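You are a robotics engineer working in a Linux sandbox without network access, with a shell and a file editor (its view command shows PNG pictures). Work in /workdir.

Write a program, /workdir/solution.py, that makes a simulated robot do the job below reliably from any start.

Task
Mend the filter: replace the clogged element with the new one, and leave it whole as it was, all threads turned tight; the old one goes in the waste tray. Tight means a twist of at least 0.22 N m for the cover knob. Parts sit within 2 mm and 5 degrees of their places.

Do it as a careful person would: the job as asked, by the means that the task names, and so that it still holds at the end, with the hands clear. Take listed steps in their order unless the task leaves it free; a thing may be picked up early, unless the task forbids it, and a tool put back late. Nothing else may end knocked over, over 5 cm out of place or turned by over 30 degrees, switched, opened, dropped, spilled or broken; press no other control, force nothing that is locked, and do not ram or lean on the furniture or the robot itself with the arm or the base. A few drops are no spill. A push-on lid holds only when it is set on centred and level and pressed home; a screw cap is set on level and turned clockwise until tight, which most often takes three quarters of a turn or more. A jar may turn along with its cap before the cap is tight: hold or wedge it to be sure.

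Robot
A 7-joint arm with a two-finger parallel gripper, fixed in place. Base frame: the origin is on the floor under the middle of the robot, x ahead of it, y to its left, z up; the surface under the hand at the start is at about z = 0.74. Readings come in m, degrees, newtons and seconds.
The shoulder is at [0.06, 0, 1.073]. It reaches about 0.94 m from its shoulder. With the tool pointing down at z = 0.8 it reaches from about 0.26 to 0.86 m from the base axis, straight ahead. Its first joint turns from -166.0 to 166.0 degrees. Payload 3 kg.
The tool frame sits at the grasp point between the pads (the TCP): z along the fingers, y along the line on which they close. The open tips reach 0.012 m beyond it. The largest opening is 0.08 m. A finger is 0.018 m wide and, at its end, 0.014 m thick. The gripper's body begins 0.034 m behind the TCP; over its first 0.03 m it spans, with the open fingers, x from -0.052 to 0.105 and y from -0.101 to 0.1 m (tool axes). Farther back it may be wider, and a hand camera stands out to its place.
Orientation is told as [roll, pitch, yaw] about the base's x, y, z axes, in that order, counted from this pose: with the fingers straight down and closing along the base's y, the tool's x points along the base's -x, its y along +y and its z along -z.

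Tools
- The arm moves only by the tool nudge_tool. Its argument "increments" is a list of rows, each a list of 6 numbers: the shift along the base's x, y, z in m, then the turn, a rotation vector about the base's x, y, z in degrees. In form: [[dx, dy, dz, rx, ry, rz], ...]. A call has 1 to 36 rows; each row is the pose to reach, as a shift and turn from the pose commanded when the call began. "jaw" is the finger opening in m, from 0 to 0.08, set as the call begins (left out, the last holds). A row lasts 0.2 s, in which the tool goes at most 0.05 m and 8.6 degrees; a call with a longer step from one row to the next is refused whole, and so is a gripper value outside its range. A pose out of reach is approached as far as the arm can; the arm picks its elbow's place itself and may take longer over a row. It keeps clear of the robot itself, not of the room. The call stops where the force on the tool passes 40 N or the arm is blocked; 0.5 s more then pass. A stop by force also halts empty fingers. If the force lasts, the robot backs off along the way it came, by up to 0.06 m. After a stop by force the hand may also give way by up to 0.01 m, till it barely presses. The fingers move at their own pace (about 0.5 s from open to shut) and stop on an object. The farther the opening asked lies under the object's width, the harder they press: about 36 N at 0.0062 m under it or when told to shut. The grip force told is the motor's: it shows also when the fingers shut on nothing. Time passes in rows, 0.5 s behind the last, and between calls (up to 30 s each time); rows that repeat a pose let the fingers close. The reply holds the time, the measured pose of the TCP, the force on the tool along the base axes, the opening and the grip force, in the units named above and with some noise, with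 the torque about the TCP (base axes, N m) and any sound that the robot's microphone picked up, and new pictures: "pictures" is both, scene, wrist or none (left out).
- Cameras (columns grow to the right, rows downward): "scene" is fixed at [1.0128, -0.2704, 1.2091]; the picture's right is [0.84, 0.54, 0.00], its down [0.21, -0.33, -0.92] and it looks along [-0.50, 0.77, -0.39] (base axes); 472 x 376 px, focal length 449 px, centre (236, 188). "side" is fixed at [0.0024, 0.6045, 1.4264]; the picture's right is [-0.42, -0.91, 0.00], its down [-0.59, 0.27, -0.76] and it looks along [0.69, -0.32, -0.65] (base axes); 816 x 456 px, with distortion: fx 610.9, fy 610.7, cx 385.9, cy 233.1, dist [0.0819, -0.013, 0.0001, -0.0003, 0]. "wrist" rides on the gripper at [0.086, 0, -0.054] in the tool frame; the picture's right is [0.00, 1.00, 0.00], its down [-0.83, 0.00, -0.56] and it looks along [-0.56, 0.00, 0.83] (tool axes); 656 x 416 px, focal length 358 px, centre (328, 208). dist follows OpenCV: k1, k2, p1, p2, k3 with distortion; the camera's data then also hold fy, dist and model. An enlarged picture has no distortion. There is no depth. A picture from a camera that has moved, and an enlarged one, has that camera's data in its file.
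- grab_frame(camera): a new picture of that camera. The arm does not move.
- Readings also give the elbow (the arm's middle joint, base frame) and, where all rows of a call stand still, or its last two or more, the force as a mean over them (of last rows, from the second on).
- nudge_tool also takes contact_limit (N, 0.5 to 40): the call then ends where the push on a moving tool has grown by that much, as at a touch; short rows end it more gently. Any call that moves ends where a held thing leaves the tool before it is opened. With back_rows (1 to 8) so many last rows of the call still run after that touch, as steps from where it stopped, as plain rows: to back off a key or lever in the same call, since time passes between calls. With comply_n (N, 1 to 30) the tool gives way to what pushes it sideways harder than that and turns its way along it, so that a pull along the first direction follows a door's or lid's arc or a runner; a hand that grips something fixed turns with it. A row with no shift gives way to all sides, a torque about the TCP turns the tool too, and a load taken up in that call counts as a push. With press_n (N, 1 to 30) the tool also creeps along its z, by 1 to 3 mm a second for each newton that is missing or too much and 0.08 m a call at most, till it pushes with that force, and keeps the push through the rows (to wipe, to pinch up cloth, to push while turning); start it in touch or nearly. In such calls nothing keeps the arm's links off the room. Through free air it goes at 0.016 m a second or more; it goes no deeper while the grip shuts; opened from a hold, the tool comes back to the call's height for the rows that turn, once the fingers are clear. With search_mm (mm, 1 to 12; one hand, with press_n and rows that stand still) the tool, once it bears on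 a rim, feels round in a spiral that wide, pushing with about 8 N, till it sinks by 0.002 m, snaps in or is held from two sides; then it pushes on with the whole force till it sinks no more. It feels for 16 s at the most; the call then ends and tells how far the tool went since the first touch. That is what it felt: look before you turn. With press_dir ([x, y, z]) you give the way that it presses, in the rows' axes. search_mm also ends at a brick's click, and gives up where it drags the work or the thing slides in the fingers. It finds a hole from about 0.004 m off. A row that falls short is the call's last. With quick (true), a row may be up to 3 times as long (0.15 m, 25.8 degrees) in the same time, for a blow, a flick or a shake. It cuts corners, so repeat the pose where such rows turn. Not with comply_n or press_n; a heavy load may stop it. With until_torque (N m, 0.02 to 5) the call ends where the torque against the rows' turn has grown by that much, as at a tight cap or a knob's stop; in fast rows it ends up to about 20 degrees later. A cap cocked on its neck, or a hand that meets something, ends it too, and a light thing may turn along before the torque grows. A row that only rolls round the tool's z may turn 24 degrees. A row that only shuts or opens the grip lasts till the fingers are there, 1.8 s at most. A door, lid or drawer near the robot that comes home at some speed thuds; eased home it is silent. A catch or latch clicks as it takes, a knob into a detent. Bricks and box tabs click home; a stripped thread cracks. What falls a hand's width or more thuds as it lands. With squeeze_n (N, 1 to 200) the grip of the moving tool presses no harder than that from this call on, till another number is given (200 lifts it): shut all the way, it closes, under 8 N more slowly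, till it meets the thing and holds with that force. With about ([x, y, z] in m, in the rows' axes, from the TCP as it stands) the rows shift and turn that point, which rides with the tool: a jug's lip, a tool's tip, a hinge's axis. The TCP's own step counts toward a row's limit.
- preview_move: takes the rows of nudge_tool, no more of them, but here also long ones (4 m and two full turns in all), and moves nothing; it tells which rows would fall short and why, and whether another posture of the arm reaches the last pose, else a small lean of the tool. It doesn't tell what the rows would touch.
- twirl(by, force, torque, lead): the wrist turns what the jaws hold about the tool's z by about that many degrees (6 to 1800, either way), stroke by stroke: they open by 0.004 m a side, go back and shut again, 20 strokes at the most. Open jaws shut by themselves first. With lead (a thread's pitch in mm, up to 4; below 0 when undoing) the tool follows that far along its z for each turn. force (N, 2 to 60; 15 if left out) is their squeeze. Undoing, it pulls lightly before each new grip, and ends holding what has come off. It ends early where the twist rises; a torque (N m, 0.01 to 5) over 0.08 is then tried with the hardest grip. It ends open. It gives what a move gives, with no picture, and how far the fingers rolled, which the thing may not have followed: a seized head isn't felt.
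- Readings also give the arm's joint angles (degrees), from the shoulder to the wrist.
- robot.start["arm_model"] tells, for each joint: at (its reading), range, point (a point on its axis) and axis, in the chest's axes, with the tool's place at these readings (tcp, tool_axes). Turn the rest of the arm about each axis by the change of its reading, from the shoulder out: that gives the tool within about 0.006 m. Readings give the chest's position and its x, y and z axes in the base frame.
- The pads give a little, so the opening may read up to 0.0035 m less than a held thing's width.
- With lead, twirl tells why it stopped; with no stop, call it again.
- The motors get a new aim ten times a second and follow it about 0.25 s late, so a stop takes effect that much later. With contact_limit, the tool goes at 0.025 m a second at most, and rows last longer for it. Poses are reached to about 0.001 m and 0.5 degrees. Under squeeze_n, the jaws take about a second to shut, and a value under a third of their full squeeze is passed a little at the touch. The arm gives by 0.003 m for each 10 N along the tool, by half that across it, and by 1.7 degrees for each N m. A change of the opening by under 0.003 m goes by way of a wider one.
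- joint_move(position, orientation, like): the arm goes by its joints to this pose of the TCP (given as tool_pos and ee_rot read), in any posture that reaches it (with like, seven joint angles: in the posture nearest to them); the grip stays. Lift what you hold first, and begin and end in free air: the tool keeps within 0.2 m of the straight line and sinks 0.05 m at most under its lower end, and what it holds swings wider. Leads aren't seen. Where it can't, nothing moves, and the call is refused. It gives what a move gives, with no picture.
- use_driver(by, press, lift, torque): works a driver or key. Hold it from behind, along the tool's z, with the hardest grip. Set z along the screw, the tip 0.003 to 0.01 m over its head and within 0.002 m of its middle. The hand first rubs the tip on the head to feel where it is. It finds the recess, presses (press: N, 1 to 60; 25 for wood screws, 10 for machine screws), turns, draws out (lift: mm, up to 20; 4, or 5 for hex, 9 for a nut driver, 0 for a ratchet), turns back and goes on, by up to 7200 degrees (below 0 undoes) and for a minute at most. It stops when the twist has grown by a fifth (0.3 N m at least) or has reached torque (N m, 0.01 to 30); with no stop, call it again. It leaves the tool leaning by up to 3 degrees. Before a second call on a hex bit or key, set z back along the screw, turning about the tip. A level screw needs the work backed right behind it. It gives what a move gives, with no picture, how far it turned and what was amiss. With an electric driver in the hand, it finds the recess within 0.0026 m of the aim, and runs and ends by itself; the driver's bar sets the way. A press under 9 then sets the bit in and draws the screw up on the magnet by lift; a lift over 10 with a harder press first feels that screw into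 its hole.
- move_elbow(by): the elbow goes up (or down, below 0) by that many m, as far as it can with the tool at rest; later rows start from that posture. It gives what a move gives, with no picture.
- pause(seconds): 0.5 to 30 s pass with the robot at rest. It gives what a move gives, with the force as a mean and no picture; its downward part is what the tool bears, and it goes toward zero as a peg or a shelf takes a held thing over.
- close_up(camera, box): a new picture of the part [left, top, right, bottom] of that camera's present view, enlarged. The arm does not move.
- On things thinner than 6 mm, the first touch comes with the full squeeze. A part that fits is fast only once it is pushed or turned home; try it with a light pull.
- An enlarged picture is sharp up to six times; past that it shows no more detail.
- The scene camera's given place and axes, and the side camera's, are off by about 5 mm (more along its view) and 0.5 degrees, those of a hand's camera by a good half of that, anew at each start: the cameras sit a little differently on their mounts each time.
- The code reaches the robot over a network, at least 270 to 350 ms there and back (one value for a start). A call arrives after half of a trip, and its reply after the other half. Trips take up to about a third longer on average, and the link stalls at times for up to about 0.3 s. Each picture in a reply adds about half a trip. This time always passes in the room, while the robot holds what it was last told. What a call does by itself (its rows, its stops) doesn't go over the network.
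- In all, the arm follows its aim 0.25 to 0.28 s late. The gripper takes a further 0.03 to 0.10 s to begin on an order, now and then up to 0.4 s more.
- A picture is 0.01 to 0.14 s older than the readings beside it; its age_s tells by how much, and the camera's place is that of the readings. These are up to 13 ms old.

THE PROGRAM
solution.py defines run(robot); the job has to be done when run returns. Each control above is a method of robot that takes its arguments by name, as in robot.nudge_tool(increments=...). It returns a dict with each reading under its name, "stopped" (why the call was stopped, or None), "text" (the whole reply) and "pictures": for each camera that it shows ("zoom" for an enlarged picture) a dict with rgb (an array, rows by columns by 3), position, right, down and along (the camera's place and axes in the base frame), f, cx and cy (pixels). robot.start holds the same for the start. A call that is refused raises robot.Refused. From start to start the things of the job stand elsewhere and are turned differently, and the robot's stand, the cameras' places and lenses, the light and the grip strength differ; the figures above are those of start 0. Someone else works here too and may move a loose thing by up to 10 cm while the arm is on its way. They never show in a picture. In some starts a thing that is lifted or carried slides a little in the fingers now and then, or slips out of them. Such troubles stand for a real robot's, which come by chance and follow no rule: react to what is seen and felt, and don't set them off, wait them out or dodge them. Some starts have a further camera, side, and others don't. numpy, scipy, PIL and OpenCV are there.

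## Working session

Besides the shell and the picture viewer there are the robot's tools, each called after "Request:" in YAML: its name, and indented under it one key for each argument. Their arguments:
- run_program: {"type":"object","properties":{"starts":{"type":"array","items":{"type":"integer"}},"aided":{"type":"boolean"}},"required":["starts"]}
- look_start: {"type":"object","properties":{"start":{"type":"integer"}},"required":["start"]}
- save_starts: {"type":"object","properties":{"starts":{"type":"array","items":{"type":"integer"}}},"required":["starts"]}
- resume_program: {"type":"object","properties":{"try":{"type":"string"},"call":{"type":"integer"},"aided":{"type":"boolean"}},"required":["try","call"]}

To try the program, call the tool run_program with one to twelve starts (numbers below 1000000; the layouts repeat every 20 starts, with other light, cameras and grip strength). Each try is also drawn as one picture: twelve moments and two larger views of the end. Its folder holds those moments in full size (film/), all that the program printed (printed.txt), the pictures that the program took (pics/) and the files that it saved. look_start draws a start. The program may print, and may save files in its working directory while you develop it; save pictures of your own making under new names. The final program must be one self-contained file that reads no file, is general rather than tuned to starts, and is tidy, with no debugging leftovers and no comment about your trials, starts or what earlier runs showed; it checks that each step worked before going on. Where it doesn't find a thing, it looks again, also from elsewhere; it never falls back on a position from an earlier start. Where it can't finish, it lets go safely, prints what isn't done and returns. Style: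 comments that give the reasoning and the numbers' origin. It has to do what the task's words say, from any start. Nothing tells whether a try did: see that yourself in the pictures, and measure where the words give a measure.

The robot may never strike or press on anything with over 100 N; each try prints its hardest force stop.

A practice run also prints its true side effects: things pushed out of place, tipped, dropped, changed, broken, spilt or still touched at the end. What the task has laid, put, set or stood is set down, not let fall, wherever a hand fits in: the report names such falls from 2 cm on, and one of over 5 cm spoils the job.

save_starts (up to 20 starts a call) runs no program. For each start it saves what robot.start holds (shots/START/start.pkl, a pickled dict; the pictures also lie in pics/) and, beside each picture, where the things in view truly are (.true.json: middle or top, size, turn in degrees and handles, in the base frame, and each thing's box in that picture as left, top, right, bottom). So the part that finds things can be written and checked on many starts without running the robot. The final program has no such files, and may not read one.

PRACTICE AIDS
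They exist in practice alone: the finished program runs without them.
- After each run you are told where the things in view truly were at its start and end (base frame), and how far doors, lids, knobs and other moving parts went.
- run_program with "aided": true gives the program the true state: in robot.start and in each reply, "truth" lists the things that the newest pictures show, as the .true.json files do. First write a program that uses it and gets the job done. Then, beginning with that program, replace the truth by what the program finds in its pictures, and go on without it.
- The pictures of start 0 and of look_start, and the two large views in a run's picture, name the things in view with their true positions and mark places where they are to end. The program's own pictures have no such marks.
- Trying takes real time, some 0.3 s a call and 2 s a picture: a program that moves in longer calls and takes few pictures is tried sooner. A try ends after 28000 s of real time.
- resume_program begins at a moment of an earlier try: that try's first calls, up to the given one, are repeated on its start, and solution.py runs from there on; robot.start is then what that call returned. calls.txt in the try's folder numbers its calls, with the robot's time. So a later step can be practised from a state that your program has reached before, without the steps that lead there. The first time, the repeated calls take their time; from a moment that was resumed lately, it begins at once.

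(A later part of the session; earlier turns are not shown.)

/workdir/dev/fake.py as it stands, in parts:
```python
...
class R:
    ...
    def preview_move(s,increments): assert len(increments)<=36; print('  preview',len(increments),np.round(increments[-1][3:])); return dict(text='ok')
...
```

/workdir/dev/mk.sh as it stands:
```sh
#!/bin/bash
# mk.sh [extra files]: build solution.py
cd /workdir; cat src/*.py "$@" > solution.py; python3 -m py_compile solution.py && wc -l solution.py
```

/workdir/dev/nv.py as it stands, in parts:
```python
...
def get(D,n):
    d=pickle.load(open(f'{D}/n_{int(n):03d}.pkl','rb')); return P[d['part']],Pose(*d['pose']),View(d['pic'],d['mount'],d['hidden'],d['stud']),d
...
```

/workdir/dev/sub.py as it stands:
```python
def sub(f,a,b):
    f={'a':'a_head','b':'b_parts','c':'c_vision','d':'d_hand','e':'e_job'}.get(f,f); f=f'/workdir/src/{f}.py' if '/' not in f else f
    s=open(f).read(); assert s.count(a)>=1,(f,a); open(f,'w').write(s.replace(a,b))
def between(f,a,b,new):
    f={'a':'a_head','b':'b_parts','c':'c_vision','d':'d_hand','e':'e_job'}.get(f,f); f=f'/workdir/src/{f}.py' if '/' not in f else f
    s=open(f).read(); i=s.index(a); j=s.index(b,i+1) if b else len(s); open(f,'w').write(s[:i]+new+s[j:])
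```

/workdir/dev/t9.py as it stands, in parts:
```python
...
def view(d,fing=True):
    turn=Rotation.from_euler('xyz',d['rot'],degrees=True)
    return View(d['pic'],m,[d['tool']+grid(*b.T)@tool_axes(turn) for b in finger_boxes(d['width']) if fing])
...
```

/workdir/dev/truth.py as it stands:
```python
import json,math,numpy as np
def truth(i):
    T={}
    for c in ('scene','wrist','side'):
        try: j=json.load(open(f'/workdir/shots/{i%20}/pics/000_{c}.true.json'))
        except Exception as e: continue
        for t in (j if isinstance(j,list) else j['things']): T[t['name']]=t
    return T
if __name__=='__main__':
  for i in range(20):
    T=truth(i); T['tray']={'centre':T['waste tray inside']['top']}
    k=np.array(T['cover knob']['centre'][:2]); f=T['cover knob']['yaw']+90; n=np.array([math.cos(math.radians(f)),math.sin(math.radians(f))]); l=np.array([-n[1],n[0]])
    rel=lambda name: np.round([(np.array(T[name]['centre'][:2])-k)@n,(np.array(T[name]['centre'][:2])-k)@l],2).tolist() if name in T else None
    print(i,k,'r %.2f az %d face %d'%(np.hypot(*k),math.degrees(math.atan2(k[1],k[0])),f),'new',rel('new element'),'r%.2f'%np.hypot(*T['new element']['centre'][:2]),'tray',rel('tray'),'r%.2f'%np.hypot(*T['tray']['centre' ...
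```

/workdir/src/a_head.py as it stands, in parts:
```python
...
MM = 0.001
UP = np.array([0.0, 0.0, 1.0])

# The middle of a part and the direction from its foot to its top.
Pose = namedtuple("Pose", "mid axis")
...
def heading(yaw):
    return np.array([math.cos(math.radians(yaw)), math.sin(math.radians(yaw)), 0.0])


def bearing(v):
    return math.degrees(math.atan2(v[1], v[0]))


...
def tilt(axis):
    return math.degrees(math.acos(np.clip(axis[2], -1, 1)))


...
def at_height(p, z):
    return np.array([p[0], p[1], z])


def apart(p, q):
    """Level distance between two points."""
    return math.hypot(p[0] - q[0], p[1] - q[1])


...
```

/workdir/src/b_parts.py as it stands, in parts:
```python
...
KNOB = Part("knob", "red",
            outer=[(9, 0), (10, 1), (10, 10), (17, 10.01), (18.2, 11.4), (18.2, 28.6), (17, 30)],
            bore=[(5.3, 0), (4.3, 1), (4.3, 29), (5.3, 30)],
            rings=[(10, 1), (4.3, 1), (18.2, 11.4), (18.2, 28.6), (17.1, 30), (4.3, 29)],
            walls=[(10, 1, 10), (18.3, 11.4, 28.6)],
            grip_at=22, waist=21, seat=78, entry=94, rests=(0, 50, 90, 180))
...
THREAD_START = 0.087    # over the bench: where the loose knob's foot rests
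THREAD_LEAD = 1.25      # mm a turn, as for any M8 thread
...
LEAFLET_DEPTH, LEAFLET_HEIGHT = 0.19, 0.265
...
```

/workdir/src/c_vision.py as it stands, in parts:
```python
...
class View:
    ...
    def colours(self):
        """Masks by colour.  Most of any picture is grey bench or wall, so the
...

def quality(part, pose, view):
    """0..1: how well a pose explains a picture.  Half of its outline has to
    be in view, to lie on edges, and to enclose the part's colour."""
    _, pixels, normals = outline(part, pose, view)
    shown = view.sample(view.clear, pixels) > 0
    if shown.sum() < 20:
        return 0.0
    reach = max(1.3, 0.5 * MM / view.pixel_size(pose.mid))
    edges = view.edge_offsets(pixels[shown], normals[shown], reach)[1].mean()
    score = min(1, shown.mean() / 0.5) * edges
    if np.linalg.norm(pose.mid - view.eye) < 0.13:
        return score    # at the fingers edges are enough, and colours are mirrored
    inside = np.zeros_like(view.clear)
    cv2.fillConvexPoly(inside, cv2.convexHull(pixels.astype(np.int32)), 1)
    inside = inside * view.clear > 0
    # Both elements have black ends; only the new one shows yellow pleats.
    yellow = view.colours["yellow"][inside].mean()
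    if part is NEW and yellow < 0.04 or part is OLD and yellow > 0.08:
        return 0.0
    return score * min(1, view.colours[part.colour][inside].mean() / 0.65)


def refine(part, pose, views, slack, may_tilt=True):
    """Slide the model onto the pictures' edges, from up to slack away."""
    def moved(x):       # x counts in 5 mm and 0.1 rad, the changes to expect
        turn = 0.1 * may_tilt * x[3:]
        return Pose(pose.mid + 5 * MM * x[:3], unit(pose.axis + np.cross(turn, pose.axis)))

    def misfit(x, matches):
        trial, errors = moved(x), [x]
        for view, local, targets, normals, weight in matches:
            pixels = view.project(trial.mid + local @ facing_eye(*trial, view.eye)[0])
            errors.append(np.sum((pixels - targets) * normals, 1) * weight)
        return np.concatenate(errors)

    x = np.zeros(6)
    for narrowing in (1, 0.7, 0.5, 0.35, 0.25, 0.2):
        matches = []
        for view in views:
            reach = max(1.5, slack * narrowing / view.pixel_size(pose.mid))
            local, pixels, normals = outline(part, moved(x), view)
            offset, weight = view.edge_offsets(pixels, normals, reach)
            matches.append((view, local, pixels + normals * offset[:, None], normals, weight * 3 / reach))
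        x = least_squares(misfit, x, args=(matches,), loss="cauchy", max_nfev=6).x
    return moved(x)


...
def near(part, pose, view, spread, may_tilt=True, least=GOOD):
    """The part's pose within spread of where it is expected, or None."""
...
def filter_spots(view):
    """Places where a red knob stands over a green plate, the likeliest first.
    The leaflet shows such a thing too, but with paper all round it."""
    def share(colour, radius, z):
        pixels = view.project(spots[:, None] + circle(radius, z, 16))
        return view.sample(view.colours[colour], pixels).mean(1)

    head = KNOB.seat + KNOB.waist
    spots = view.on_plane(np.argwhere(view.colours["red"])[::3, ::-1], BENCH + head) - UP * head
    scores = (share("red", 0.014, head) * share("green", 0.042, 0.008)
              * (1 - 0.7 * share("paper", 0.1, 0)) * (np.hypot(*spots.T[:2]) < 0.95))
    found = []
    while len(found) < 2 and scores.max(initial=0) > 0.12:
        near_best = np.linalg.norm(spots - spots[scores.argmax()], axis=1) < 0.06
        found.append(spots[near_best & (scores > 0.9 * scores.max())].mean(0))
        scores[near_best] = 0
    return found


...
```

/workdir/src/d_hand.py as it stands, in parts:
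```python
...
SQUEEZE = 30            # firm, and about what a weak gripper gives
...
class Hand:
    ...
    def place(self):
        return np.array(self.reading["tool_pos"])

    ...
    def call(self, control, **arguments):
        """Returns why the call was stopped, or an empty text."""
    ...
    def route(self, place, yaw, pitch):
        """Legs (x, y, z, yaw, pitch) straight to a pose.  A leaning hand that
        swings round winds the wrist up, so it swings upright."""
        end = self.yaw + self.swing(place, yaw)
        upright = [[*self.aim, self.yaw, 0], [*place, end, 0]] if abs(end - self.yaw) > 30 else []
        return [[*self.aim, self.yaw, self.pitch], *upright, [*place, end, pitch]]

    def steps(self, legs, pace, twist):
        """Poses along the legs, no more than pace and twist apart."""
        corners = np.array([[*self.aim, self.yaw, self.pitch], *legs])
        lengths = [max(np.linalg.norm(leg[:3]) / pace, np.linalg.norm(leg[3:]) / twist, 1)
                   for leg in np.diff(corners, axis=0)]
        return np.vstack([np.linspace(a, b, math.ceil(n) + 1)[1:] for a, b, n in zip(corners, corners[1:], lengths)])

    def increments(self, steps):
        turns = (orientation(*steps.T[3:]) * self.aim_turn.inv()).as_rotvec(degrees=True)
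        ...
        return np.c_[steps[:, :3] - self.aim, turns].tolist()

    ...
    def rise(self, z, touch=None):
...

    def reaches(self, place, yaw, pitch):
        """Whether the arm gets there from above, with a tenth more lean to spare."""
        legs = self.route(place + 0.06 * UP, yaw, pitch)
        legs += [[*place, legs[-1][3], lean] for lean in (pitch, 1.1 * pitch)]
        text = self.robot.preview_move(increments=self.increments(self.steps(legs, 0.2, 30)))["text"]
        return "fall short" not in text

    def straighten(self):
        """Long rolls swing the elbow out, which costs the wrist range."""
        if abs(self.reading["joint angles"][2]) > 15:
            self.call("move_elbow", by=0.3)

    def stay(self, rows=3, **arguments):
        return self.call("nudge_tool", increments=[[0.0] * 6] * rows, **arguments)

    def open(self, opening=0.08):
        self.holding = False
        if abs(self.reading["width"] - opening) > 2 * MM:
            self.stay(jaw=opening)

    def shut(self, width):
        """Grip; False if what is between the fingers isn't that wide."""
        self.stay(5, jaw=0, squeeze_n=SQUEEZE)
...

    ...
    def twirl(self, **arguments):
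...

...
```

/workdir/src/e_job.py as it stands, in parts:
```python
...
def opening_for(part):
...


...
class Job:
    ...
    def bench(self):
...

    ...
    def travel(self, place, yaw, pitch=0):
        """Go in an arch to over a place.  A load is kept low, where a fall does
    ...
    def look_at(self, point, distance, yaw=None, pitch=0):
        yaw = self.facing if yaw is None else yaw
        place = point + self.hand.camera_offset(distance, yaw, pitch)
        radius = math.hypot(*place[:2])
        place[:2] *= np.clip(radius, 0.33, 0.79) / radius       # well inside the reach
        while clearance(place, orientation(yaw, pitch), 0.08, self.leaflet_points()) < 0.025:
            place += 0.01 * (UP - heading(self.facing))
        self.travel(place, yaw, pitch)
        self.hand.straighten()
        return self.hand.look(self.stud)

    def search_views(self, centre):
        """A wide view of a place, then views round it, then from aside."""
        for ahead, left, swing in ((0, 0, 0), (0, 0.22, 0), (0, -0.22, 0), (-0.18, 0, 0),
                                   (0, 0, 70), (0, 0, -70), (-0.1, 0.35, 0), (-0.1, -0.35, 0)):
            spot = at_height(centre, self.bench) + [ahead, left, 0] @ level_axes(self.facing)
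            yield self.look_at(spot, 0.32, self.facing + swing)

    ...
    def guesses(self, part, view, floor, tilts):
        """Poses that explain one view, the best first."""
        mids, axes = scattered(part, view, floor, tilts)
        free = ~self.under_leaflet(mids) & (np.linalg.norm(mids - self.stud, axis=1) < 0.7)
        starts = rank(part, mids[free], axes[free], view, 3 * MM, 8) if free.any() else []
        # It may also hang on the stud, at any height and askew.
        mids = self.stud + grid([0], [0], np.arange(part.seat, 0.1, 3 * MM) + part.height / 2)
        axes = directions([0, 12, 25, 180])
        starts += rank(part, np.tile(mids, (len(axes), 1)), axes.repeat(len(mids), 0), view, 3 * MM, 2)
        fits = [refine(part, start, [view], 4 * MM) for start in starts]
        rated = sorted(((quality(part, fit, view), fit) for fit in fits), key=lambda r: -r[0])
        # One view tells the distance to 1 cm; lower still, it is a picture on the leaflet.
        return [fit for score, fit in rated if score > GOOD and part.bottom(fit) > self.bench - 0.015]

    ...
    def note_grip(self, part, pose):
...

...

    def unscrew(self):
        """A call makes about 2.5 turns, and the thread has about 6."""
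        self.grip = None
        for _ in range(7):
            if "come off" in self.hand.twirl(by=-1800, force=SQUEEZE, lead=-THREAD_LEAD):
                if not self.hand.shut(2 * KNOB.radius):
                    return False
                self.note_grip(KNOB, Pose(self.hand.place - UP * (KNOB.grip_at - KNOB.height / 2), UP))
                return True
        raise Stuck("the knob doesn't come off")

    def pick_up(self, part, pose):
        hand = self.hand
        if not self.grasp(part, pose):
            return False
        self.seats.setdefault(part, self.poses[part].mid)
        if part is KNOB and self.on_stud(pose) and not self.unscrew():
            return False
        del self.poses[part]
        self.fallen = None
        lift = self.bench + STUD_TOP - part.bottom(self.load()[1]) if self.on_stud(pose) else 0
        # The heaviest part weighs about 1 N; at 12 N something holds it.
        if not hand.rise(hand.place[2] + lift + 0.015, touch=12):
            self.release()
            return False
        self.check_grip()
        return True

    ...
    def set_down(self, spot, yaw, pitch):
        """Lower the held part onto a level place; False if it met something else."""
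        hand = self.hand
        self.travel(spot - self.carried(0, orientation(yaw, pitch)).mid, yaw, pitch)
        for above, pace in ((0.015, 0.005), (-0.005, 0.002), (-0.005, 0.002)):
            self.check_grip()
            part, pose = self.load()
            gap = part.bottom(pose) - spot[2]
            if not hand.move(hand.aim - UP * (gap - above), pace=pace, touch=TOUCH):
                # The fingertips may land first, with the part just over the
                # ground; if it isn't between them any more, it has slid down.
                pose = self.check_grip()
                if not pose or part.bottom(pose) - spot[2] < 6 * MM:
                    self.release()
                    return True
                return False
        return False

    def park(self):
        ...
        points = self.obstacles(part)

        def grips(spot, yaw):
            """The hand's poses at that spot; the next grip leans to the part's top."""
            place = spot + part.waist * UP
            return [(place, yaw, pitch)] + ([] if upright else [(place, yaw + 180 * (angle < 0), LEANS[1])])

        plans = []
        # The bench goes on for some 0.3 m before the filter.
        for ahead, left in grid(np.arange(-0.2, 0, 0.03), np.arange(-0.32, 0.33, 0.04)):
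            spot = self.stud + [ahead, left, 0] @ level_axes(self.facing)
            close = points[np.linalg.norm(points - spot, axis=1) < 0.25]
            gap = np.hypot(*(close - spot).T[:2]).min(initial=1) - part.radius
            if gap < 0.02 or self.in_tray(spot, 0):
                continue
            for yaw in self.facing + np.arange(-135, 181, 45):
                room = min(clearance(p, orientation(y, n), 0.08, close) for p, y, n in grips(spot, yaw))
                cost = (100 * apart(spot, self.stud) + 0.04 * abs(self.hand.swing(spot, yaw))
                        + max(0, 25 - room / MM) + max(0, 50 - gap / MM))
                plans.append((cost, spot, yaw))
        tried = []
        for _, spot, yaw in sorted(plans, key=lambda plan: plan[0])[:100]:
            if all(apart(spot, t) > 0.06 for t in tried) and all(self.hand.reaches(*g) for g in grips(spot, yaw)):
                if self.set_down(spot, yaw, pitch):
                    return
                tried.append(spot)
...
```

```bash
cd /workdir; sed -n '/INJECTED drop of knob/,/> tighten/p' runs/029_start27/log.txt | grep -v "move_ 0" | cut -c1-210 | head -170
```

```text
INJECTED drop of knob row 8 of 10
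  now ([419.0, -6.0, 758.0], 90)
   #252 nudge 3 {'jaw': np.float64(0.056400000000000006)} 583.7 [590.7, -100.1, 878.9] [0.0, 0.0, 0.2] F [0.3, 0.5, 0.4] w 0.0556   
> search knob [591.4, -100.1, 872.6] #252 wall 636
   #253 nudge 3  585.1 [590.7, -98.9, 920.2] [0.0, -0.1, 0.2] F [0.0, -0.1, -0.5] w 0.0556   
   #254 nudge 6  587.1 [524.6, -100.9, 966.7] [0.1, 0.0, 0.6] F [0.8, 0.3, 0.1] w 0.0556   
> guesses knob  0.7  #256 wall 640
< guesses []
> guesses knob  0.8  #256 wall 641
< guesses []
   #257 nudge 10  592.4 [526.2, 119.9, 965.8] [-0.1, 0.1, 0.6] F [-0.1, -0.3, 0.6] w 0.0556   
> guesses knob  0.7  #259 wall 645
< guesses []
> guesses knob  0.8  #259 wall 645
< guesses []
   #260 nudge 19  599.5 [527.0, -320.3, 968.4] [0.2, 0.2, 0.7] F [0.0, 0.1, -1.1] w 0.0556   
> guesses knob  0.7  #262 wall 650
< guesses []
> guesses knob  0.8  #262 wall 651
< guesses []
   #263 nudge 13  605.5 [348.1, -103.6, 966.0] [0.0, 0.1, 0.7] F [0.2, 0.3, 0.1] w 0.0556   
> guesses knob  0.7  #265 wall 655
< guesses []
> guesses knob  0.8  #265 wall 656
< guesses []
   #266 nudge 15  612.2 [569.2, -160.4, 967.6] [-0.1, 0.1, 70.7] F [-0.9, 0.0, 1.0] w 0.0556   
> guesses knob  0.7  #267 wall 661
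< guesses ['[412.2, 5.9, 752.3] tilt 89.1@-61', '[415.0, 0.4, 757.8] tilt 173.3@92', '[418.7, -6.8, 762.6] tilt 46.1@-61']
> confirm knob   #267 wall 662
   #268 nudge 14  616.9 [412.7, 7.6, 890.0] [0.1, 0.2, 121.0] F [0.1, 0.0, -0.3] w 0.0556   
  near 72 knob [415.1, 2.5, 757.7] tilt 91.4@-60 q 0.61 moved [2.8, -3.3, 5.4] err [-3.9, 8.5, -0.3] tilt 90 yaw -151.0
  near 73 knob None q 0.00 moved None 
  near 74 knob None q 0.00 moved None 
  near 75 knob [420.0, -6.3, 756.9] tilt 90.1@119 q 0.72 moved [7.7, -12.2, 4.6] err [1.0, -0.3, -1.1] tilt 90 yaw -151.0
< confirm [418.2, -4.6, 754.4] tilt 83.7@119
< search [418.2, -4.6, 754.4] tilt 83.7@119
> run_down #270 wall 667
> fit knob #270 wall 667
   #271 nudge 24  625.2 [419.9, -3.9, 889.0] [0.1, 0.0, 0.7] F [-0.1, 0.8, -0.4] w 0.0556   
  near 76 knob None q 0.00 moved None 
> search knob [418.2, -4.6, 754.4] #273 wall 673
   #274 nudge 6  629.0 [353.9, -6.0, 968.9] [0.1, -0.2, 0.8] F [-0.3, 0.3, 0.5] w 0.0556   
> guesses knob  0.7  #276 wall 677
< guesses ['[420.3, -6.5, 755.7] tilt 90.4@118', '[417.3, -4.6, 759.6] tilt 39.2@156', '[415.1, 2.9, 756.0] tilt 86.3@-63']
> confirm knob   #276 wall 677
   #277 nudge 12  634.7 [420.1, -4.3, 888.5] [-0.2, 0.0, 51.7] F [0.0, 0.0, -1.2] w 0.0556   
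  near 77 knob [419.2, -8.7, 760.7] tilt 94.9@116 q 0.60 moved [-1.1, -2.2, 5.1] err [0.2, -2.7, 2.7] tilt 90 yaw -151.0
  near 78 knob None q 0.00 moved None 
  near 79 knob None q 0.00 moved None 
  near 80 knob None q 0.00 moved None 
   #279 nudge 20  641.0 [421.2, -7.3, 889.3] [0.1, -0.1, -48.3] F [1.0, -0.4, -0.5] w 0.0556   
  near 81 knob [419.7, -6.5, 757.1] tilt 90.3@119 q 0.70 moved [-0.7, -0.1, 1.5] err [0.7, -0.5, -0.9] tilt 90 yaw -151.0
  near 82 knob None q 0.00 moved None 
  near 83 knob [415.0, 1.9, 755.2] tilt 91.9@-60 q 0.63 moved [-0.1, -1.0, -0.8] err [-4.0, 7.9, -2.8] tilt 90 yaw -151.0
  near 84 knob [415.0, 1.8, 755.1] tilt 92.0@-60 q 0.63 moved [-5.3, 8.3, -0.5] err [-4.0, 7.8, -2.9] tilt 90 yaw -151.0
< confirm [419.7, -6.5, 757.1] tilt 90.3@119
< search [419.7, -6.5, 757.1] tilt 90.3@119
> take knob [419.7, -6.5, 757.1] tilt 90.3@119 #280 wall 690
> grasp knob [419.7, -6.5, 757.1] tilt 90.3@119 #280 wall 690
> plan_grip knob [419.7, -6.5, 757.1] tilt 90.3@119 #280 wall 690
< plan_grip (np.float64(299.12511354569864), -33, np.float64(0.056400000000000006))
   #282 nudge 7  647.1 [416.3, -1.9, 889.1] [0.0, -33.0, -60.9] F [-0.9, -0.3, 0.7] w 0.0556   [-59, -62, 98, 165, 70, 31, 34]
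   #283 nudge 21 {'contact_limit': 4} 652.1 [416.4, -0.9, 786.6] [-0.1, -32.9, -60.7] F [0.9, 0.2, -0.1] w 0.0556   [-76, -64, 123, 156, 93, 21, 24]
   #284 nudge 4 {'contact_limit': 4} 653.6 [416.5, 0.4, 769.0] [-0.1, -32.8, -60.7] F [0.2, -0.6, -0.3] w 0.0556   [-78, -66, 127, 154, 97, 20, 22]
   #285 nudge 3 {'contact_limit': 4} 655.0 [417.0, -1.6, 756.2] [-0.1, -32.9, -60.7] F [0.6, 0.6, -0.1] w 0.0556   [-80, -68, 129, 152, 100, 20, 21]
  near 85 knob [419.9, -6.3, 758.2] tilt 90.1@119 q 0.72 moved [0.3, 0.2, 1.1] err [0.9, -0.3, 0.2] tilt 90 yaw -151.0
   #287 nudge 1 {'contact_limit': 4} 656.8 [416.8, -1.3, 758.4] [-0.1, -32.8, -60.7] F [-0.1, 0.1, -0.4] w 0.0556   [-79, -67, 128, 152, 100, 21, 21]
   #288 nudge 5 {'jaw': 0, 'squeeze_n': 30} 658.8 [416.9, -1.4, 758.2] [-0.1, -32.8, -60.7] F [0.4, -0.1, 0.9] w 0.0349   [-79, -67, 128, 152, 100, 21, 21]
  near 86 knob [420.0, -5.9, 757.7] tilt 89.2@118 q 0.75 moved [0.1, 0.4, -0.5] err [1.0, 0.1, -0.3] tilt 90 yaw -151.0
< grasp True
   #290 nudge 1 {'contact_limit': 12} 660.9 [417.6, -1.4, 773.1] [-0.1, -32.8, -60.7] F [0.4, 0.6, -1.0] w 0.0349   [-78, -65, 126, 154, 97, 21, 22]
  near 87 knob [419.4, -3.8, 774.3] tilt 101.5@118 q 0.71 moved [-1.3, 2.1, 1.7] err [-0.6, 2.2, 2.3] tilt 90 yaw -151.0
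> set_down [450.7, -100.8, 739.4] -44.7 -21.3 #293 wall 713
   #294 nudge 1  663.6 [417.8, -1.3, 779.5] [-0.1, -32.8, -60.7] F [-0.5, 0.3, -1.3] w 0.0349   [-77, -65, 125, 154, 95, 21, 23]
   #295 nudge 6  665.7 [449.0, -99.4, 779.5] [0.1, -21.3, -44.6] F [0.5, -0.2, -0.1] w 0.0349   [-95, -72, 115, 151, 114, 43, -28]
  near 88 knob [453.4, -102.8, 777.9] tilt 77.6@135 q 0.86 moved [1.9, -1.5, -2.2] err [1.4, 0.2, -0.1] tilt 78 yaw -121.0
   #297 nudge 1 {'contact_limit': 4} 667.3 [448.9, -99.4, 774.2] [0.0, -21.2, -44.5] F [0.2, -0.2, -0.5] w 0.0349   [-96, -72, 115, 151, 115, 43, -28]
  near 89 knob [453.2, -102.8, 772.9] tilt 77.7@135 q 0.86 moved [-0.1, 0.0, 0.3] err [1.2, 0.2, -0.1] tilt 78 yaw -121.0
   #299 nudge 10 {'contact_limit': 4} 670.8 [448.8, -98.5, 759.4] [0.0, -21.2, -44.5] F [0.8, 0.8, -1.8] w 0.0349 stopped in row 10: the force on the tool changed by as much   [-97, -74, 118, 150, 118, 43, -29]
  near 90 knob [453.4, -102.1, 758.0] tilt 78.0@135 q 0.86 moved [0.3, -0.2, -0.2] err [1.4, -0.1, -0.0] tilt 78 yaw -121.0
   #301 nudge 3 {'jaw': np.float64(0.056400000000000006)} 673.0 [448.8, -98.4, 759.5] [0.0, -21.2, -44.5] F [-1.2, -0.7, 0.2] w 0.0567   [-97, -74, 118, 150, 118, 43, -29]
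< set_down True
< take False
< fit False
< run_down False
> run_down #301 wall 728
> fit knob #301 wall 728
   #302 nudge 9  675.6 [447.9, -99.3, 888.3] [0.0, -21.1, -44.4] F [-0.1, 0.6, -0.8] w 0.0567   [-84, -66, 94, 158, 92, 47, -20]
   #303 nudge 14  679.2 [455.1, -102.6, 889.5] [0.1, 0.2, 0.7] F [-0.4, -0.2, -0.7] w 0.0567   
  near 91 knob None q 0.00 moved None 
> search knob [453.4, -102.1, 758.0] #305 wall 735
   #306 nudge 6  684.0 [388.7, -101.1, 968.3] [0.1, 0.0, 0.7] F [-0.1, 0.0, 0.0] w 0.0567   
> guesses knob  0.7  #308 wall 739
< guesses ['[444.3, -107.3, 753.2] tilt 90.4@136', '[447.8, -106.6, 744.7] tilt 85.9@39', '[438.5, -105.3, 760.8] tilt 36.5@165']
> confirm knob   #308 wall 740
   #309 nudge 12  689.9 [445.4, -106.7, 888.8] [0.0, 0.1, 51.6] F [-0.8, 0.2, 0.4] w 0.0567   
  near 92 knob [442.4, -110.0, 761.8] tilt 91.3@135 q 0.55 moved [-1.9, -2.7, 8.7] err [0.4, -3.0, 4.8] tilt 90 yaw -134.0
  near 93 knob None q 0.00 moved None 
  near 94 knob None q 0.00 moved None 
  near 95 knob [434.2, -101.1, 760.3] tilt 90.7@-43 q 0.56 moved [-10.1, 6.2, 7.1] err [-7.8, 5.9, 3.3] tilt 90 yaw -134.0
   #311 nudge 20  696.5 [445.1, -108.7, 889.0] [0.1, 0.2, -48.6] F [-0.5, 0.3, 0.4] w 0.0567   
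  near 96 knob [442.9, -107.1, 756.5] tilt 90.4@136 q 0.72 moved [-1.5, 0.2, 3.3] err [0.9, -0.1, -0.5] tilt 90 yaw -134.0
  near 97 knob None q 0.00 moved None 
  near 98 knob [442.7, -105.4, 744.3] tilt 25.9@171 q 0.51 moved [4.2, -0.1, -16.6] err [0.7, 1.6, -12.7] tilt 90 yaw -134.0
  near 99 knob [435.5, -100.3, 755.5] tilt 92.3@-43 q 0.67 moved [-8.8, 7.0, 2.3] err [-6.5, 6.7, -1.5] tilt 90 yaw -134.0
< confirm [443.0, -107.3, 755.9] tilt 90.4@136
< search [443.0, -107.3, 755.9] tilt 90.4@136
> take knob [443.0, -107.3, 755.9] tilt 90.4@136 #312 wall 751
> grasp knob [443.0, -107.3, 755.9] tilt 90.4@136 #312 wall 751
> plan_grip knob [443.0, -107.3, 755.9] tilt 90.4@136 #312 wall 751
< plan_grip (np.float64(316.4687065160938), -33, np.float64(0.056400000000000006))
   #314 nudge 7  702.8 [438.3, -103.8, 889.4] [-0.1, -32.9, -43.2] F [0.1, -0.8, -0.4] w 0.0567   [-86, -44, 101, 158, 107, 13, -38]
   #315 nudge 21 {'contact_limit': 4} 707.8 [438.9, -103.3, 785.4] [-0.2, -32.8, -43.2] F [-0.2, -0.7, -0.4] w 0.0567   [-98, -64, 121, 151, 133, 24, -47]
   #316 nudge 4 {'contact_limit': 4} 709.4 [438.7, -102.3, 768.5] [-0.1, -32.8, -43.2] F [-0.4, 0.1, 0.2] w 0.0567   [-99, -66, 123, 149, 136, 26, -47]
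   #317 nudge 3 {'contact_limit': 4} 710.8 [439.8, -104.0, 756.3] [-0.1, -32.7, -43.2] F [0.0, -1.2, 0.2] w 0.0567   [-100, -68, 125, 148, 138, 26, -48]
  near 100 knob [443.0, -107.2, 757.6] tilt 90.2@135 q 0.81 moved [0.0, 0.1, 1.8] err [1.0, -0.2, 0.6] tilt 90 yaw -134.0
   #319 nudge 1 {'contact_limit': 4} 712.4 [438.5, -102.9, 757.4] [-0.2, -32.7, -43.2] F [0.1, 0.0, 0.9] w 0.0567   [-100, -68, 124, 148, 138, 26, -47]
   #320 nudge 5 {'jaw': 0, 'squeeze_n': 30} 714.4 [438.6, -103.0, 757.2] [-0.2, -32.7, -43.2] F [-0.2, -0.1, 0.5] w 0.0345   [-100, -68, 124, 148, 138, 26, -47]
  near 101 knob [443.3, -106.5, 757.6] tilt 90.6@136 q 0.89 moved [0.3, 0.7, 0.0] err [1.3, 0.5, 0.6] tilt 90 yaw -133.0
< grasp True
   #322 nudge 1 {'contact_limit': 12} 716.4 [438.5, -103.6, 771.8] [-0.2, -32.7, -43.2] F [-0.2, 1.6, -0.9] w 0.0345   [-99, -66, 122, 150, 135, 26, -47]
  near 102 knob [443.4, -107.8, 771.7] tilt 90.6@136 q 0.81 moved [0.2, -0.7, -0.5] err [1.4, -0.8, -0.3] tilt 90 yaw -133.0
> set_down [450.7, -100.8, 739.4] -134.7 55.0 #324 wall 771
   #325 nudge 1  718.8 [438.4, -103.3, 779.8] [-0.1, -32.7, -43.3] F [0.8, 0.1, -0.6] w 0.0345   [-98, -64, 121, 150, 134, 25, -47]
   #326 nudge 17  723.0 [446.0, -101.2, 794.6] [0.0, 0.0, -100.1] F [0.3, -0.8, 0.3] w 0.0345   
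   #327 nudge 16  727.0 [450.6, -99.9, 784.9] [0.8, 55.2, -133.6] F [-0.1, -0.2, -0.3] w 0.0345   [-147, -42, 121, 150, 111, 86, 19]
  near 103 knob [450.5, -100.8, 778.9] tilt 2.2@53 q 0.91 moved [-0.3, -0.5, 0.5] err [0.5, 0.2, -0.1] tilt 2 yaw 150.0
   #329 nudge 2 {'contact_limit': 4} 729.0 [450.0, -100.7, 775.7] [0.5, 55.1, -134.0] F [-0.2, 0.7, -0.4] w 0.0345   [-148, -44, 123, 150, 112, 86, 18]
  near 104 knob [450.7, -101.2, 770.2] tilt 2.3@54 q 0.91 moved [0.8, 0.4, 0.5] err [0.7, -0.2, 0.2] tilt 2 yaw 150.0
   #331 nudge 11 {'contact_limit': 4} 732.3 [450.8, -99.4, 760.9] [0.5, 55.1, -134.0] F [-0.3, -0.2, 1.0] w 0.0345 stopped in row 9: the force on the tool changed by as much a  [-148, -49, 123, 149, 116, 90, 18
  near 105 knob [451.4, -100.1, 754.7] tilt 2.4@55 q 0.85 moved [-0.1, -0.2, -0.6] err [0.4, -0.1, -0.3] tilt 2 yaw 150.0
   #333 nudge 3 {'jaw': np.float64(0.056400000000000006)} 734.6 [450.9, -99.4, 760.9] [0.5, 55.1, -134.0] F [-0.9, -0.1, 0.3] w 0.0565   [-148, -49, 123, 149, 116, 90, 18]
< set_down True
< take False
< fit False
< run_down False
> run_down #333 wall 798
> fit knob #333 wall 798
   #334 nudge 9  737.2 [450.2, -100.3, 888.0] [0.4, 54.9, -134.2] F [0.4, 0.2, -0.9] w 0.0565   [-121, -32, 91, 156, 100, 82, 30]
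   #335 nudge 18  741.6 [451.5, -99.3, 890.4] [-0.1, 0.1, -93.1] F [0.5, -0.9, -0.8] w 0.0565   
   #336 nudge 17  745.8 [452.4, -100.6, 890.2] [0.2, 0.0, 0.7] F [0.4, 0.7, -0.6] w 0.0565   
  near 106 knob [450.8, -100.2, 754.4] tilt 1.9@-56 q 0.80 moved [-0.6, -0.1, -0.4] err [0.8, -0.2, -0.6] tilt 0 yaw 150.0
> take knob [450.8, -100.2, 754.4] tilt 1.9@-56 #338 wall 807
> grasp knob [450.8, -100.2, 754.4] tilt 1.9@-56 #338 wall 807
> plan_grip knob [450.8, -100.2, 754.4] tilt 1.9@-56 #338 wall 807
< plan_grip (np.float64(0.3054805397987366), 0, np.float64(0.056400000000000006))
   #340 nudge 7  751.0 [450.7, -99.7, 889.1] [0.1, 0.0, 0.6] F [0.6, -0.1, 0.1] w 0.0565   
   #341 nudge 20 {'contact_limit': 4} 755.8 [450.9, -100.5, 791.2] [0.1, 0.0, 0.6] F [0.0, -0.5, -0.2] w 0.0565   
   #342 nudge 4 {'contact_limit': 4} 757.4 [451.0, -100.3, 772.8] [0.1, 0.0, 0.6] F [-0.6, 0.2, 0.2] w 0.0565   
   #343 nudge 3 {'contact_limit': 4} 758.7 [450.7, -100.4, 762.3] [0.1, 0.0, 0.6] F [-0.2, -0.3, -0.3] w 0.0565   
  near 107 knob [450.3, -100.3, 755.4] tilt 1.0@12 q 0.72 moved [-0.5, -0.1, 1.0] err [0.3, -0.3, 0.4] tilt 0 yaw 150.0
   #345 nudge 5 {'jaw': 0, 'squeeze_n': 30} 761.4 [450.6, -100.3, 762.2] [0.1, 0.0, 0.6] F [-0.1, 0.0, 0.1] w 0.0356   
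  near 108 knob [450.6, -100.4, 755.1] tilt 0.8@13 q 0.79 moved [0.3, -0.0, -0.3] err [0.6, -0.4, 0.1] tilt 0 yaw 150.0
< grasp True
   #347 nudge 2 {'contact_limit': 12} 763.5 [450.6, -100.6, 776.9] [0.1, 0.0, 0.6] F [0.1, -0.3, 0.4] w 0.0356   
  near 109 knob [450.8, -100.5, 769.8] tilt 0.5@26 q 0.75 moved [0.2, 0.2, -0.0] err [0.8, 0.5, -0.2] tilt 0 yaw 150.0
< take True
> lower_onto_stud knob #348 wall 821
   #349 nudge 1  765.2 [450.4, -99.9, 783.5] [0.1, 0.0, 0.6] F [0.1, 0.7, 0.3] w 0.0356   
   #350 nudge 10  768.0 [591.4, -98.6, 880.4] [0.1, 0.0, 0.6] F [0.0, 0.2, 0.7] w 0.0356   
  near 110 knob [591.7, -98.7, 872.7] tilt 0.5@24 q 0.84 moved [0.0, -0.3, -0.6] err [0.7, 0.3, -0.3] tilt 0 yaw 150.0
   #352 nudge 3 {'contact_limit': 4} 770.1 [590.8, -100.0, 871.0] [0.1, 0.0, 0.6] F [0.3, 0.3, 0.5] w 0.0356   
   #353 nudge 2 {'contact_limit': 4} 771.3 [590.5, -100.0, 866.6] [0.1, 0.0, 0.6] F [0.7, 0.0, 0.3] w 0.0356   
  near 111 knob [591.3, -99.7, 859.2] tilt 0.5@8 q 0.81 moved [0.6, 0.5, 0.3] err [1.3, 0.3, 0.2] tilt 0 yaw 150.0
   #355 nudge 2 {'contact_limit': 4} 773.2 [589.5, -100.8, 861.7] [0.1, 0.0, 0.6] F [0.4, 0.4, 0.0] w 0.0356   
   #356 nudge 1 {'contact_limit': 4} 774.2 [590.0, -99.9, 859.7] [0.1, 0.0, 0.6] F [-0.3, -0.1, -0.1] w 0.0356   
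   #357 nudge 7 {'contact_limit': 4} 776.6 [590.2, -100.0, 847.9] [0.1, 0.0, 0.6] F [0.1, 0.0, 0.4] w 0.0356 stopped in row 7: the force on the tool changed by as much a  
  near 112 knob [590.9, -99.8, 840.2] tilt 0.4@7 q 0.79 moved [-0.1, -0.2, -0.3] err [0.9, 0.2, 0.2] tilt 0 yaw 150.0
< lower_onto_stud True
   #359 nudge 3 {'jaw': np.float64(0.056400000000000006)} 778.8 [589.9, -100.8, 847.9] [0.1, 0.0, 0.6] F [0.2, -0.5, 0.1] w 0.0564   
```

```bash
cd /workdir; cat dev/nv.py; ls runs/029_start32/n_*; ls runs/*/n_*.pkl | wc -l
```

```text
# nv.py dir n n n : show logged near() calls
exec(open('/workdir/dev/t1.py').read())
P={p.name:p for p in (KNOB,COVER,NEW,OLD)}
def get(D,n):
    d=pickle.load(open(f'{D}/n_{int(n):03d}.pkl','rb')); return P[d['part']],Pose(*d['pose']),View(d['pic'],d['mount'],d['hidden'],d['stud']),d
if __name__=='__main__':
    ims=[]
    for n in sys.argv[2:]:
        part,pose,v,d=get(sys.argv[1],n); r=near(part,pose,v,d['spread'],least=0.05) or pose
        print(n,part.name,np.round(r.mid*1000,1),round(tilt(r.axis),1),round(quality(part,r,v),2),round(v.faint,3))
        ims+=[cv2.resize(bgr(v),(520,330)),cv2.resize(masks(v),(520,330)),draw(part,r,v,3,330)]
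    sheet([np.hstack(ims[i:i+3]) for i in range(0,len(ims),3)],1)
runs/029_start32/n_002.pkl
runs/029_start32/n_004.pkl
runs/029_start32/n_008.pkl
runs/029_start32/n_013.pkl
runs/029_start32/n_026.pkl
runs/029_start32/n_027.pkl
runs/029_start32/n_028.pkl
runs/029_start32/n_029.pkl
runs/029_start32/n_030.pkl
runs/029_start32/n_031.pkl
runs/029_start32/n_032.pkl
runs/029_start32/n_033.pkl
runs/029_start32/n_034.pkl
runs/029_start32/n_035.pkl
runs/029_start32/n_036.pkl
runs/029_start32/n_037.pkl
runs/029_start32/n_038.pkl
runs/029_start32/n_039.pkl
runs/029_start32/n_040.pkl
runs/029_start32/n_041.pkl
runs/029_start32/n_042.pkl
runs/029_start32/n_043.pkl
runs/029_start32/n_044.pkl
runs/029_start32/n_045.pkl
runs/029_start32/n_047.pkl
runs/029_start32/n_048.pkl
runs/029_start32/n_056.pkl
runs/029_start32/n_058.pkl
runs/029_start32/n_060.pkl
runs/029_start32/n_061.pkl
runs/029_start32/n_062.pkl
runs/029_start32/n_063.pkl
runs/029_start32/n_064.pkl
runs/029_start32/n_065.pkl
runs/029_start32/n_066.pkl
runs/029_start32/n_067.pkl
runs/029_start32/n_068.pkl
runs/029_start32/n_069.pkl
runs/029_start32/n_070.pkl
runs/029_start32/n_071.pkl
runs/029_start32/n_072.pkl
runs/029_start32/n_073.pkl
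runs/029_start32/n_074.pkl
runs/029_start32/n_075.pkl
runs/029_start32/n_076.pkl
runs/029_start32/n_078.pkl
runs/029_start32/n_079.pkl
781
```

```bash
cd /workdir; cat dev/t1.py | head -30; python3 dev/nv.py runs/029_start32 60 62 65; python3 - <<'EOF'
import sys; sys.argv=['x']; __name__='n'
exec(open('/workdir/dev/nv.py').read())
for n in (60,61,62):
    part,pose,v,d=get('runs/029_start32',n); t=Pose(np.array(d['truth']['centre']),heading(-45))
    r=refine(part,t,[v],0.0015); print(n,quality(part,t,v),quality(part,r,v),np.round(r.mid-t.mid,4),tilt(r.axis))
EOF
```

```text
import sys,pickle,glob,time
sys.path.insert(0,'/workdir/dev')
exec(''.join(open(f).read() for f in sorted(glob.glob('/workdir/src/*.py'))))
from truth import truth
def load(d,pat): return [pickle.load(open(f,'rb')) for f in sorted(glob.glob(f'{d}/d_*{pat}.pkl'))]
def bgr(view,g=1.3): return np.ascontiguousarray(np.clip(view.rgb*g,0,255).astype(np.uint8)[:,:,::-1])
def draw(part,pose,view,scale=2,half=None):
    im=cv2.resize(bgr(view),None,fx=scale,fy=scale,interpolation=cv2.INTER_CUBIC)
    _,px,n=outline(part,pose,view); off,w=view.edge_offsets(px,n,max(1.3,0.5*MM/view.pixel_size(pose.mid)))
    for p,k in zip(px,w): cv2.circle(im,tuple(int(round(x)) for x in (p+.5)*scale-.5),1,(0,255,0) if k>0.3 else (255,0,255),-1)
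    c=(px.max(0)+px.min(0))/2*scale; h=int(np.ptp(px,axis=0).max()*scale*0.58)
    return cv2.resize(cv2.getRectSubPix(im,(2*h,2*h),tuple(map(float,c))),(half or 480,)*2,interpolation=cv2.INTER_AREA)
def masks(view):
    im=np.zeros(view.rgb.shape,np.uint8)
    for k,c in dict(metal=(110,110,110),paper=(255,255,255),dark=(120,0,0),green=(0,160,0),yellow=(0,255,255),orange=(0,128,255),red=(0,0,255)).items(): im[view.colours[k]>0]=c
    return im
def sheet(ims,nc,f='/tmp/a.png',scale=1):
    ims=list(ims)
    while len(ims)%nc: ims.append(ims[0]*0)
    o=np.vstack([np.hstack(ims[i:i+nc]) for i in range(0,len(ims),nc)])
    cv2.imwrite(f,o if scale==1 else cv2.resize(o,None,fx=scale,fy=scale,interpolation=cv2.INTER_AREA))
60 cover [390.7 -43.4 769.4] 102.1 0.5 0.01
62 cover [390.6 -41.8 782.5] 101.0 0.54 0.01
65 cover [450.7 -89.6 765.8] 13.0 0.61 0.013
60 0.225228563302252 0.483138036105789 [ 0.0014 -0.001   0.0003] 88.50103427471862
61 0.23421150696809429 0.47608290976771034 [ 0.0011 -0.0009  0.0002] 88.28460446026111
62 0.3237328485676114 0.4899480448288077 [ 0.0008 -0.0009  0.0007] 88.2661954036714
```

View /tmp/a.png

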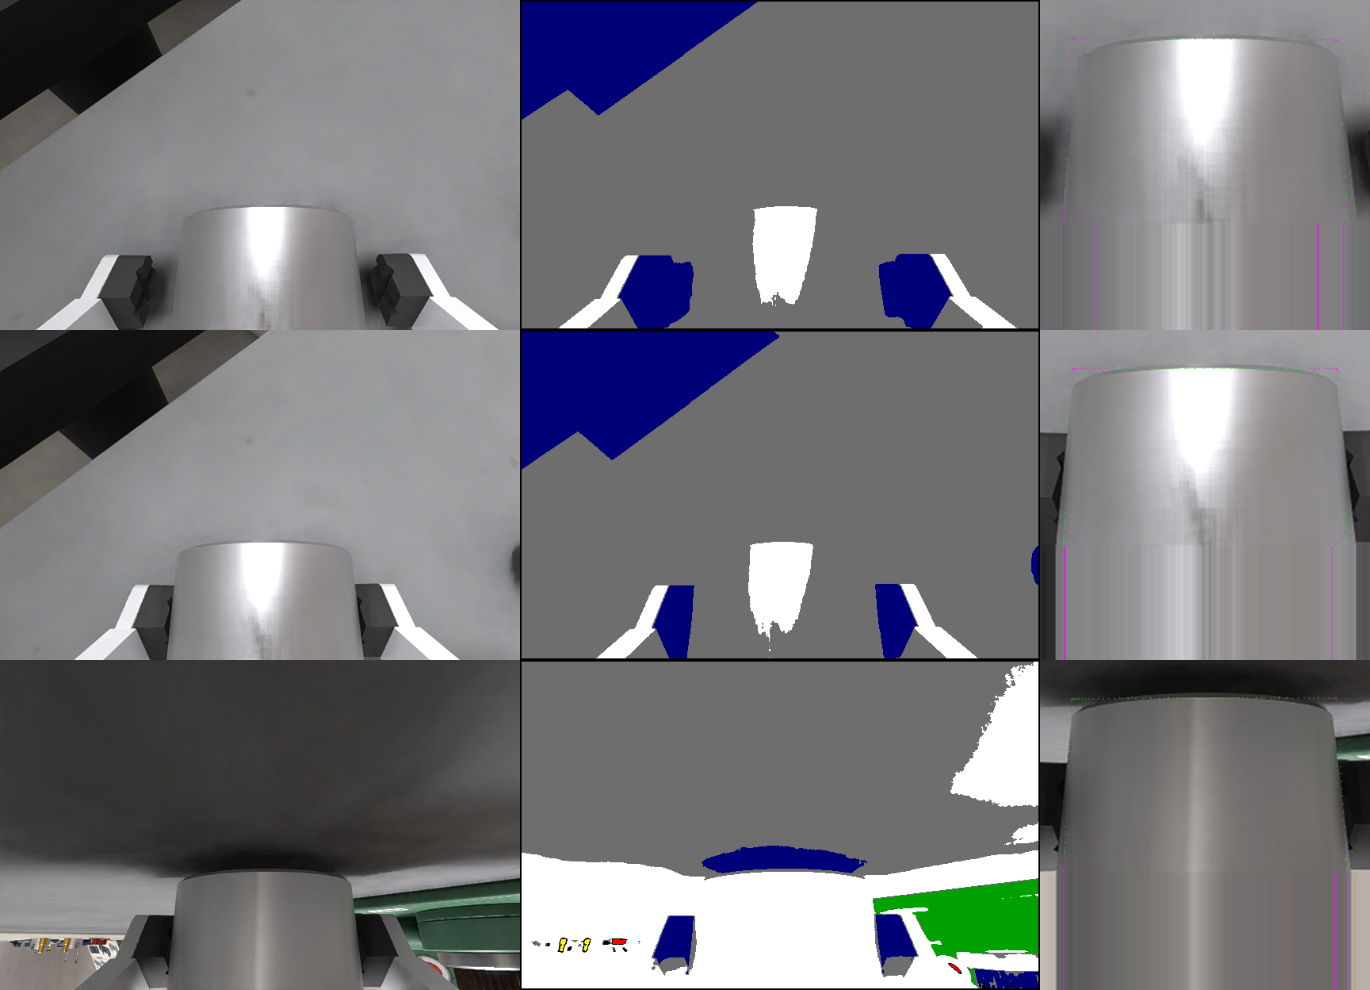

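```bash
cd /workdir; cat > dev/t12.py <<'EOF'
import sys; __name__='n'
exec(open('/workdir/dev/nv.py').read())
src=open('/workdir/src/c_vision.py').read()
q=src[src.index('def quality'):src.index('def refine')]
variants={}
for share in (0.5,0.3):
    g={}; exec(q.replace('shown.mean() / 0.5','shown.mean() / %s'%share),globals(),g); variants[share]=g['quality']
rows=[]
for f in sorted(glob.glob('runs/*/n_*.pkl')):
    D,n=f.rsplit('/n_',1)
    try: part,pose,v,d=get(D,n[:3])
    except Exception as e: continue
    if not d['truth'] or np.linalg.norm(pose.mid-v.eye)>0.125: continue
    out=[]
    for share,quality in variants.items():
        r=near(part,pose,v,d['spread'])
        out.append('None' if not r else '%.1fmm %3.0f q%.2f'%(np.linalg.norm(r.mid-d['truth']['centre'])*1000,tilt(r.axis)-d['truth']['tilt'],quality(part,r,v)))
    print(f[5:],part.name,*out,sep=' | ',flush=True)
EOF
timeout 560 python3 dev/t12.py > /tmp/t12.txt; wc -l /tmp/t12.txt; awk -F' \\| ' '{a=$3;b=$4; sub(/ q.*/,"",a); sub(/ q.*/,"",b); if(a!=b) print}' /tmp/t12.txt
```

```text
178 /tmp/t12.txt
029_start32/n_060.pkl | cover | 4.2mm  12 q0.50 | 1.7mm  -2 q0.70
029_start32/n_061.pkl | cover | 5.4mm  11 q0.55 | 1.6mm  -0 q0.75
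029_start32/n_066.pkl | cover | 4.7mm  11 q0.51 | 1.2mm  -0 q0.76
029_start32/n_067.pkl | cover | None | 1.0mm  -0 q0.79
029_start32/n_068.pkl | cover | 11.7mm  12 q0.51 | 4.4mm  11 q0.56
029_start32/n_070.pkl | cover | 5.5mm  12 q0.53 | 4.6mm  12 q0.58
029_start32/n_076.pkl | cover | 6.5mm  12 q0.63 | 6.0mm  12 q0.64
```

```bash
cd /workdir; cat > /tmp/ed.py <<'EOF'
import sys; sys.path.insert(0,'dev')
from sub import *
sub('c','''    score = min(1, shown.mean() / 0.5) * edges
    if np.linalg.norm(pose.mid - view.eye) < 0.13:
        return score    # at the fingers edges are enough, and colours are mirrored
''','''    # At the fingers colours are mirrored, and the part overflows the picture.
    if np.linalg.norm(pose.mid - view.eye) < 0.13:
        return edges * min(1, shown.mean() / 0.3)
''')
sub('c','''    return score * min(1, view.colours[part.colour][inside].mean() / 0.65)''',
'''    return edges * min(1, shown.mean() / 0.5) * min(1, view.colours[part.colour][inside].mean() / 0.65)''')
between('e','    def unscrew(self):','    def pick_up','''    def unscrew(self):
        """A call makes about 2.5 turns, and the thread has about 6.  A hand that
        ends over the loose knob's grip has slid up, and has to grip anew."""
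        hand, self.grip = self.hand, None
        for _ in range(4):
            stopped = hand.twirl(by=-1800, force=SQUEEZE, lead=-THREAD_LEAD)
            if "come off" in stopped and hand.shut(2 * KNOB.radius):
                self.note_grip(KNOB, Pose(hand.place - UP * (KNOB.grip_at - KNOB.height / 2), UP))
                return True
            if stopped or hand.place[2] > self.bench + THREAD_START + KNOB.grip_at + 3 * MM:
                break
        hand.open(opening_for(KNOB))
        return False

''')
sub('e','((0.015, 0.005), (-0.005, 0.002), (-0.005, 0.002))','((0.015, 0.005), (-0.005, 0.002), (-0.015, 0.002))')
sub('e','''        """A wide view of a place, then views round it, then from aside."""
        for ahead, left, swing in ((0, 0, 0), (0, 0.22, 0), (0, -0.22, 0), (-0.18, 0, 0),
                                   (0, 0, 70), (0, 0, -70), (-0.1, 0.35, 0), (-0.1, -0.35, 0)):''',
'''        """A wide view of a place, views round it and from aside, then along the bench."""
        for ahead, left, swing in ((0, 0, 0), (0, 0.22, 0), (0, -0.22, 0), (-0.18, 0, 0), (0, 0, 70), (0, 0, -70),
                                   (-0.1, 0.35, 0), (-0.1, -0.35, 0), (-0.15, 0.6, 70), (-0.15, -0.6, -70)):''')
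sub('e','(np.linalg.norm(mids - self.stud, axis=1) < 0.7)','(np.hypot(*mids.T[:2]) < REACH)')
sub('c','(np.hypot(*spots.T[:2]) < 0.95)','(np.hypot(*spots.T[:2]) < REACH)')
sub('a','''UP = np.array([0.0, 0.0, 1.0])
''','''UP = np.array([0.0, 0.0, 1.0])
REACH = 0.95            # from the base's axis, with the hand leaning out
''')
sub('e','''        # The bench goes on for some 0.3 m before the filter.
''','''        # The bench ends some 0.3 m before the filter, so places to the side are
        # better: what falls on the way there rolls along the bench, not off it.
''')
sub('e','cost = (100 * apart(spot, self.stud) + 0.04','cost = (100 * (apart(spot, self.stud) - ahead) + 0.04')
between('d','    def reaches(','    def stay','''    def reaches(self, place, yaw, pitch):
        """Whether the arm gets there from above, with a tenth more lean to
        spare, and can rise and stand upright again."""
        legs = self.route(place + 0.06 * UP, yaw, pitch)
        legs += [[*(place + above * UP), legs[-1][3], share * pitch]
                 for above, share in ((0, 1), (0, 1.1), (0.1, 1), (0.1, 0))]
        text = self.robot.preview_move(increments=self.increments(self.steps(legs, 0.2, 30)))["text"]
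        return "fall short" not in text

    def straighten(self):
        """Long rolls swing the elbow out, which costs the wrist range."""
        if abs(self.reading["joint angles"][2]) > 15:
            self.call("move_elbow", by=0.3)

    def unwind(self, z):
        """Back to the posture of the start, at a height z that is free all round."""
        self.rise(z)
        yaw = bearing(self.aim)
        self.call("joint_move", position=at_height(0.45 * heading(yaw), z).tolist(), orientation=[0, 0, yaw],
                  like=[yaw, *self.robot.start["joint angles"][1:6], 0])

''')
sub('e','''        self.travel(place, yaw, pitch)
        self.hand.straighten()
''','''        if not self.travel(place, yaw, pitch) and "at its end" in self.hand.reading["text"]:
            self.hand.unwind(self.bench + LEAFLET_HEIGHT + 0.1)
            self.travel(place, yaw, pitch)
        self.hand.straighten()
''')
EOF
python3 /tmp/ed.py && dev/mk.sh dev/debug.py; grep -l "at its end" runs/0{15,16,28,29}_*/log.txt | head -20; grep -h "nudge.*at its end" runs/0{15,16,28,29}_*/log.txt | sed 's/.*approached as far as the arm can//' | cut -c1-70 | sort | uniq -c | sort -rn | head
```

```text
1397 solution.py
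runs/015_start17/log.txt
runs/015_start6/log.txt
runs/016_start37/log.txt
runs/016_start7/log.txt
runs/029_start28/log.txt
runs/029_start32/log.txt
      8 : row 2 (row 2: joint 5, 6 at its end (1 is at the shoulder); short by
      1 : row 4 (row 4: joint 4 at its end (1 is at the shoulder); short by 0.
      1 : row 14 (row 14: joint 1 at its end (1 is at the shoulder); short by 
      1 : row 10 (row 10: joint 6 at its end (1 is at the shoulder); short by 
      1 : row 10 (row 10: joint 5, 6 at its end (1 is at the shoulder); short 
      1 : row 1 (row 1: joint 5, 6 at its end (1 is at the shoulder); short by
```

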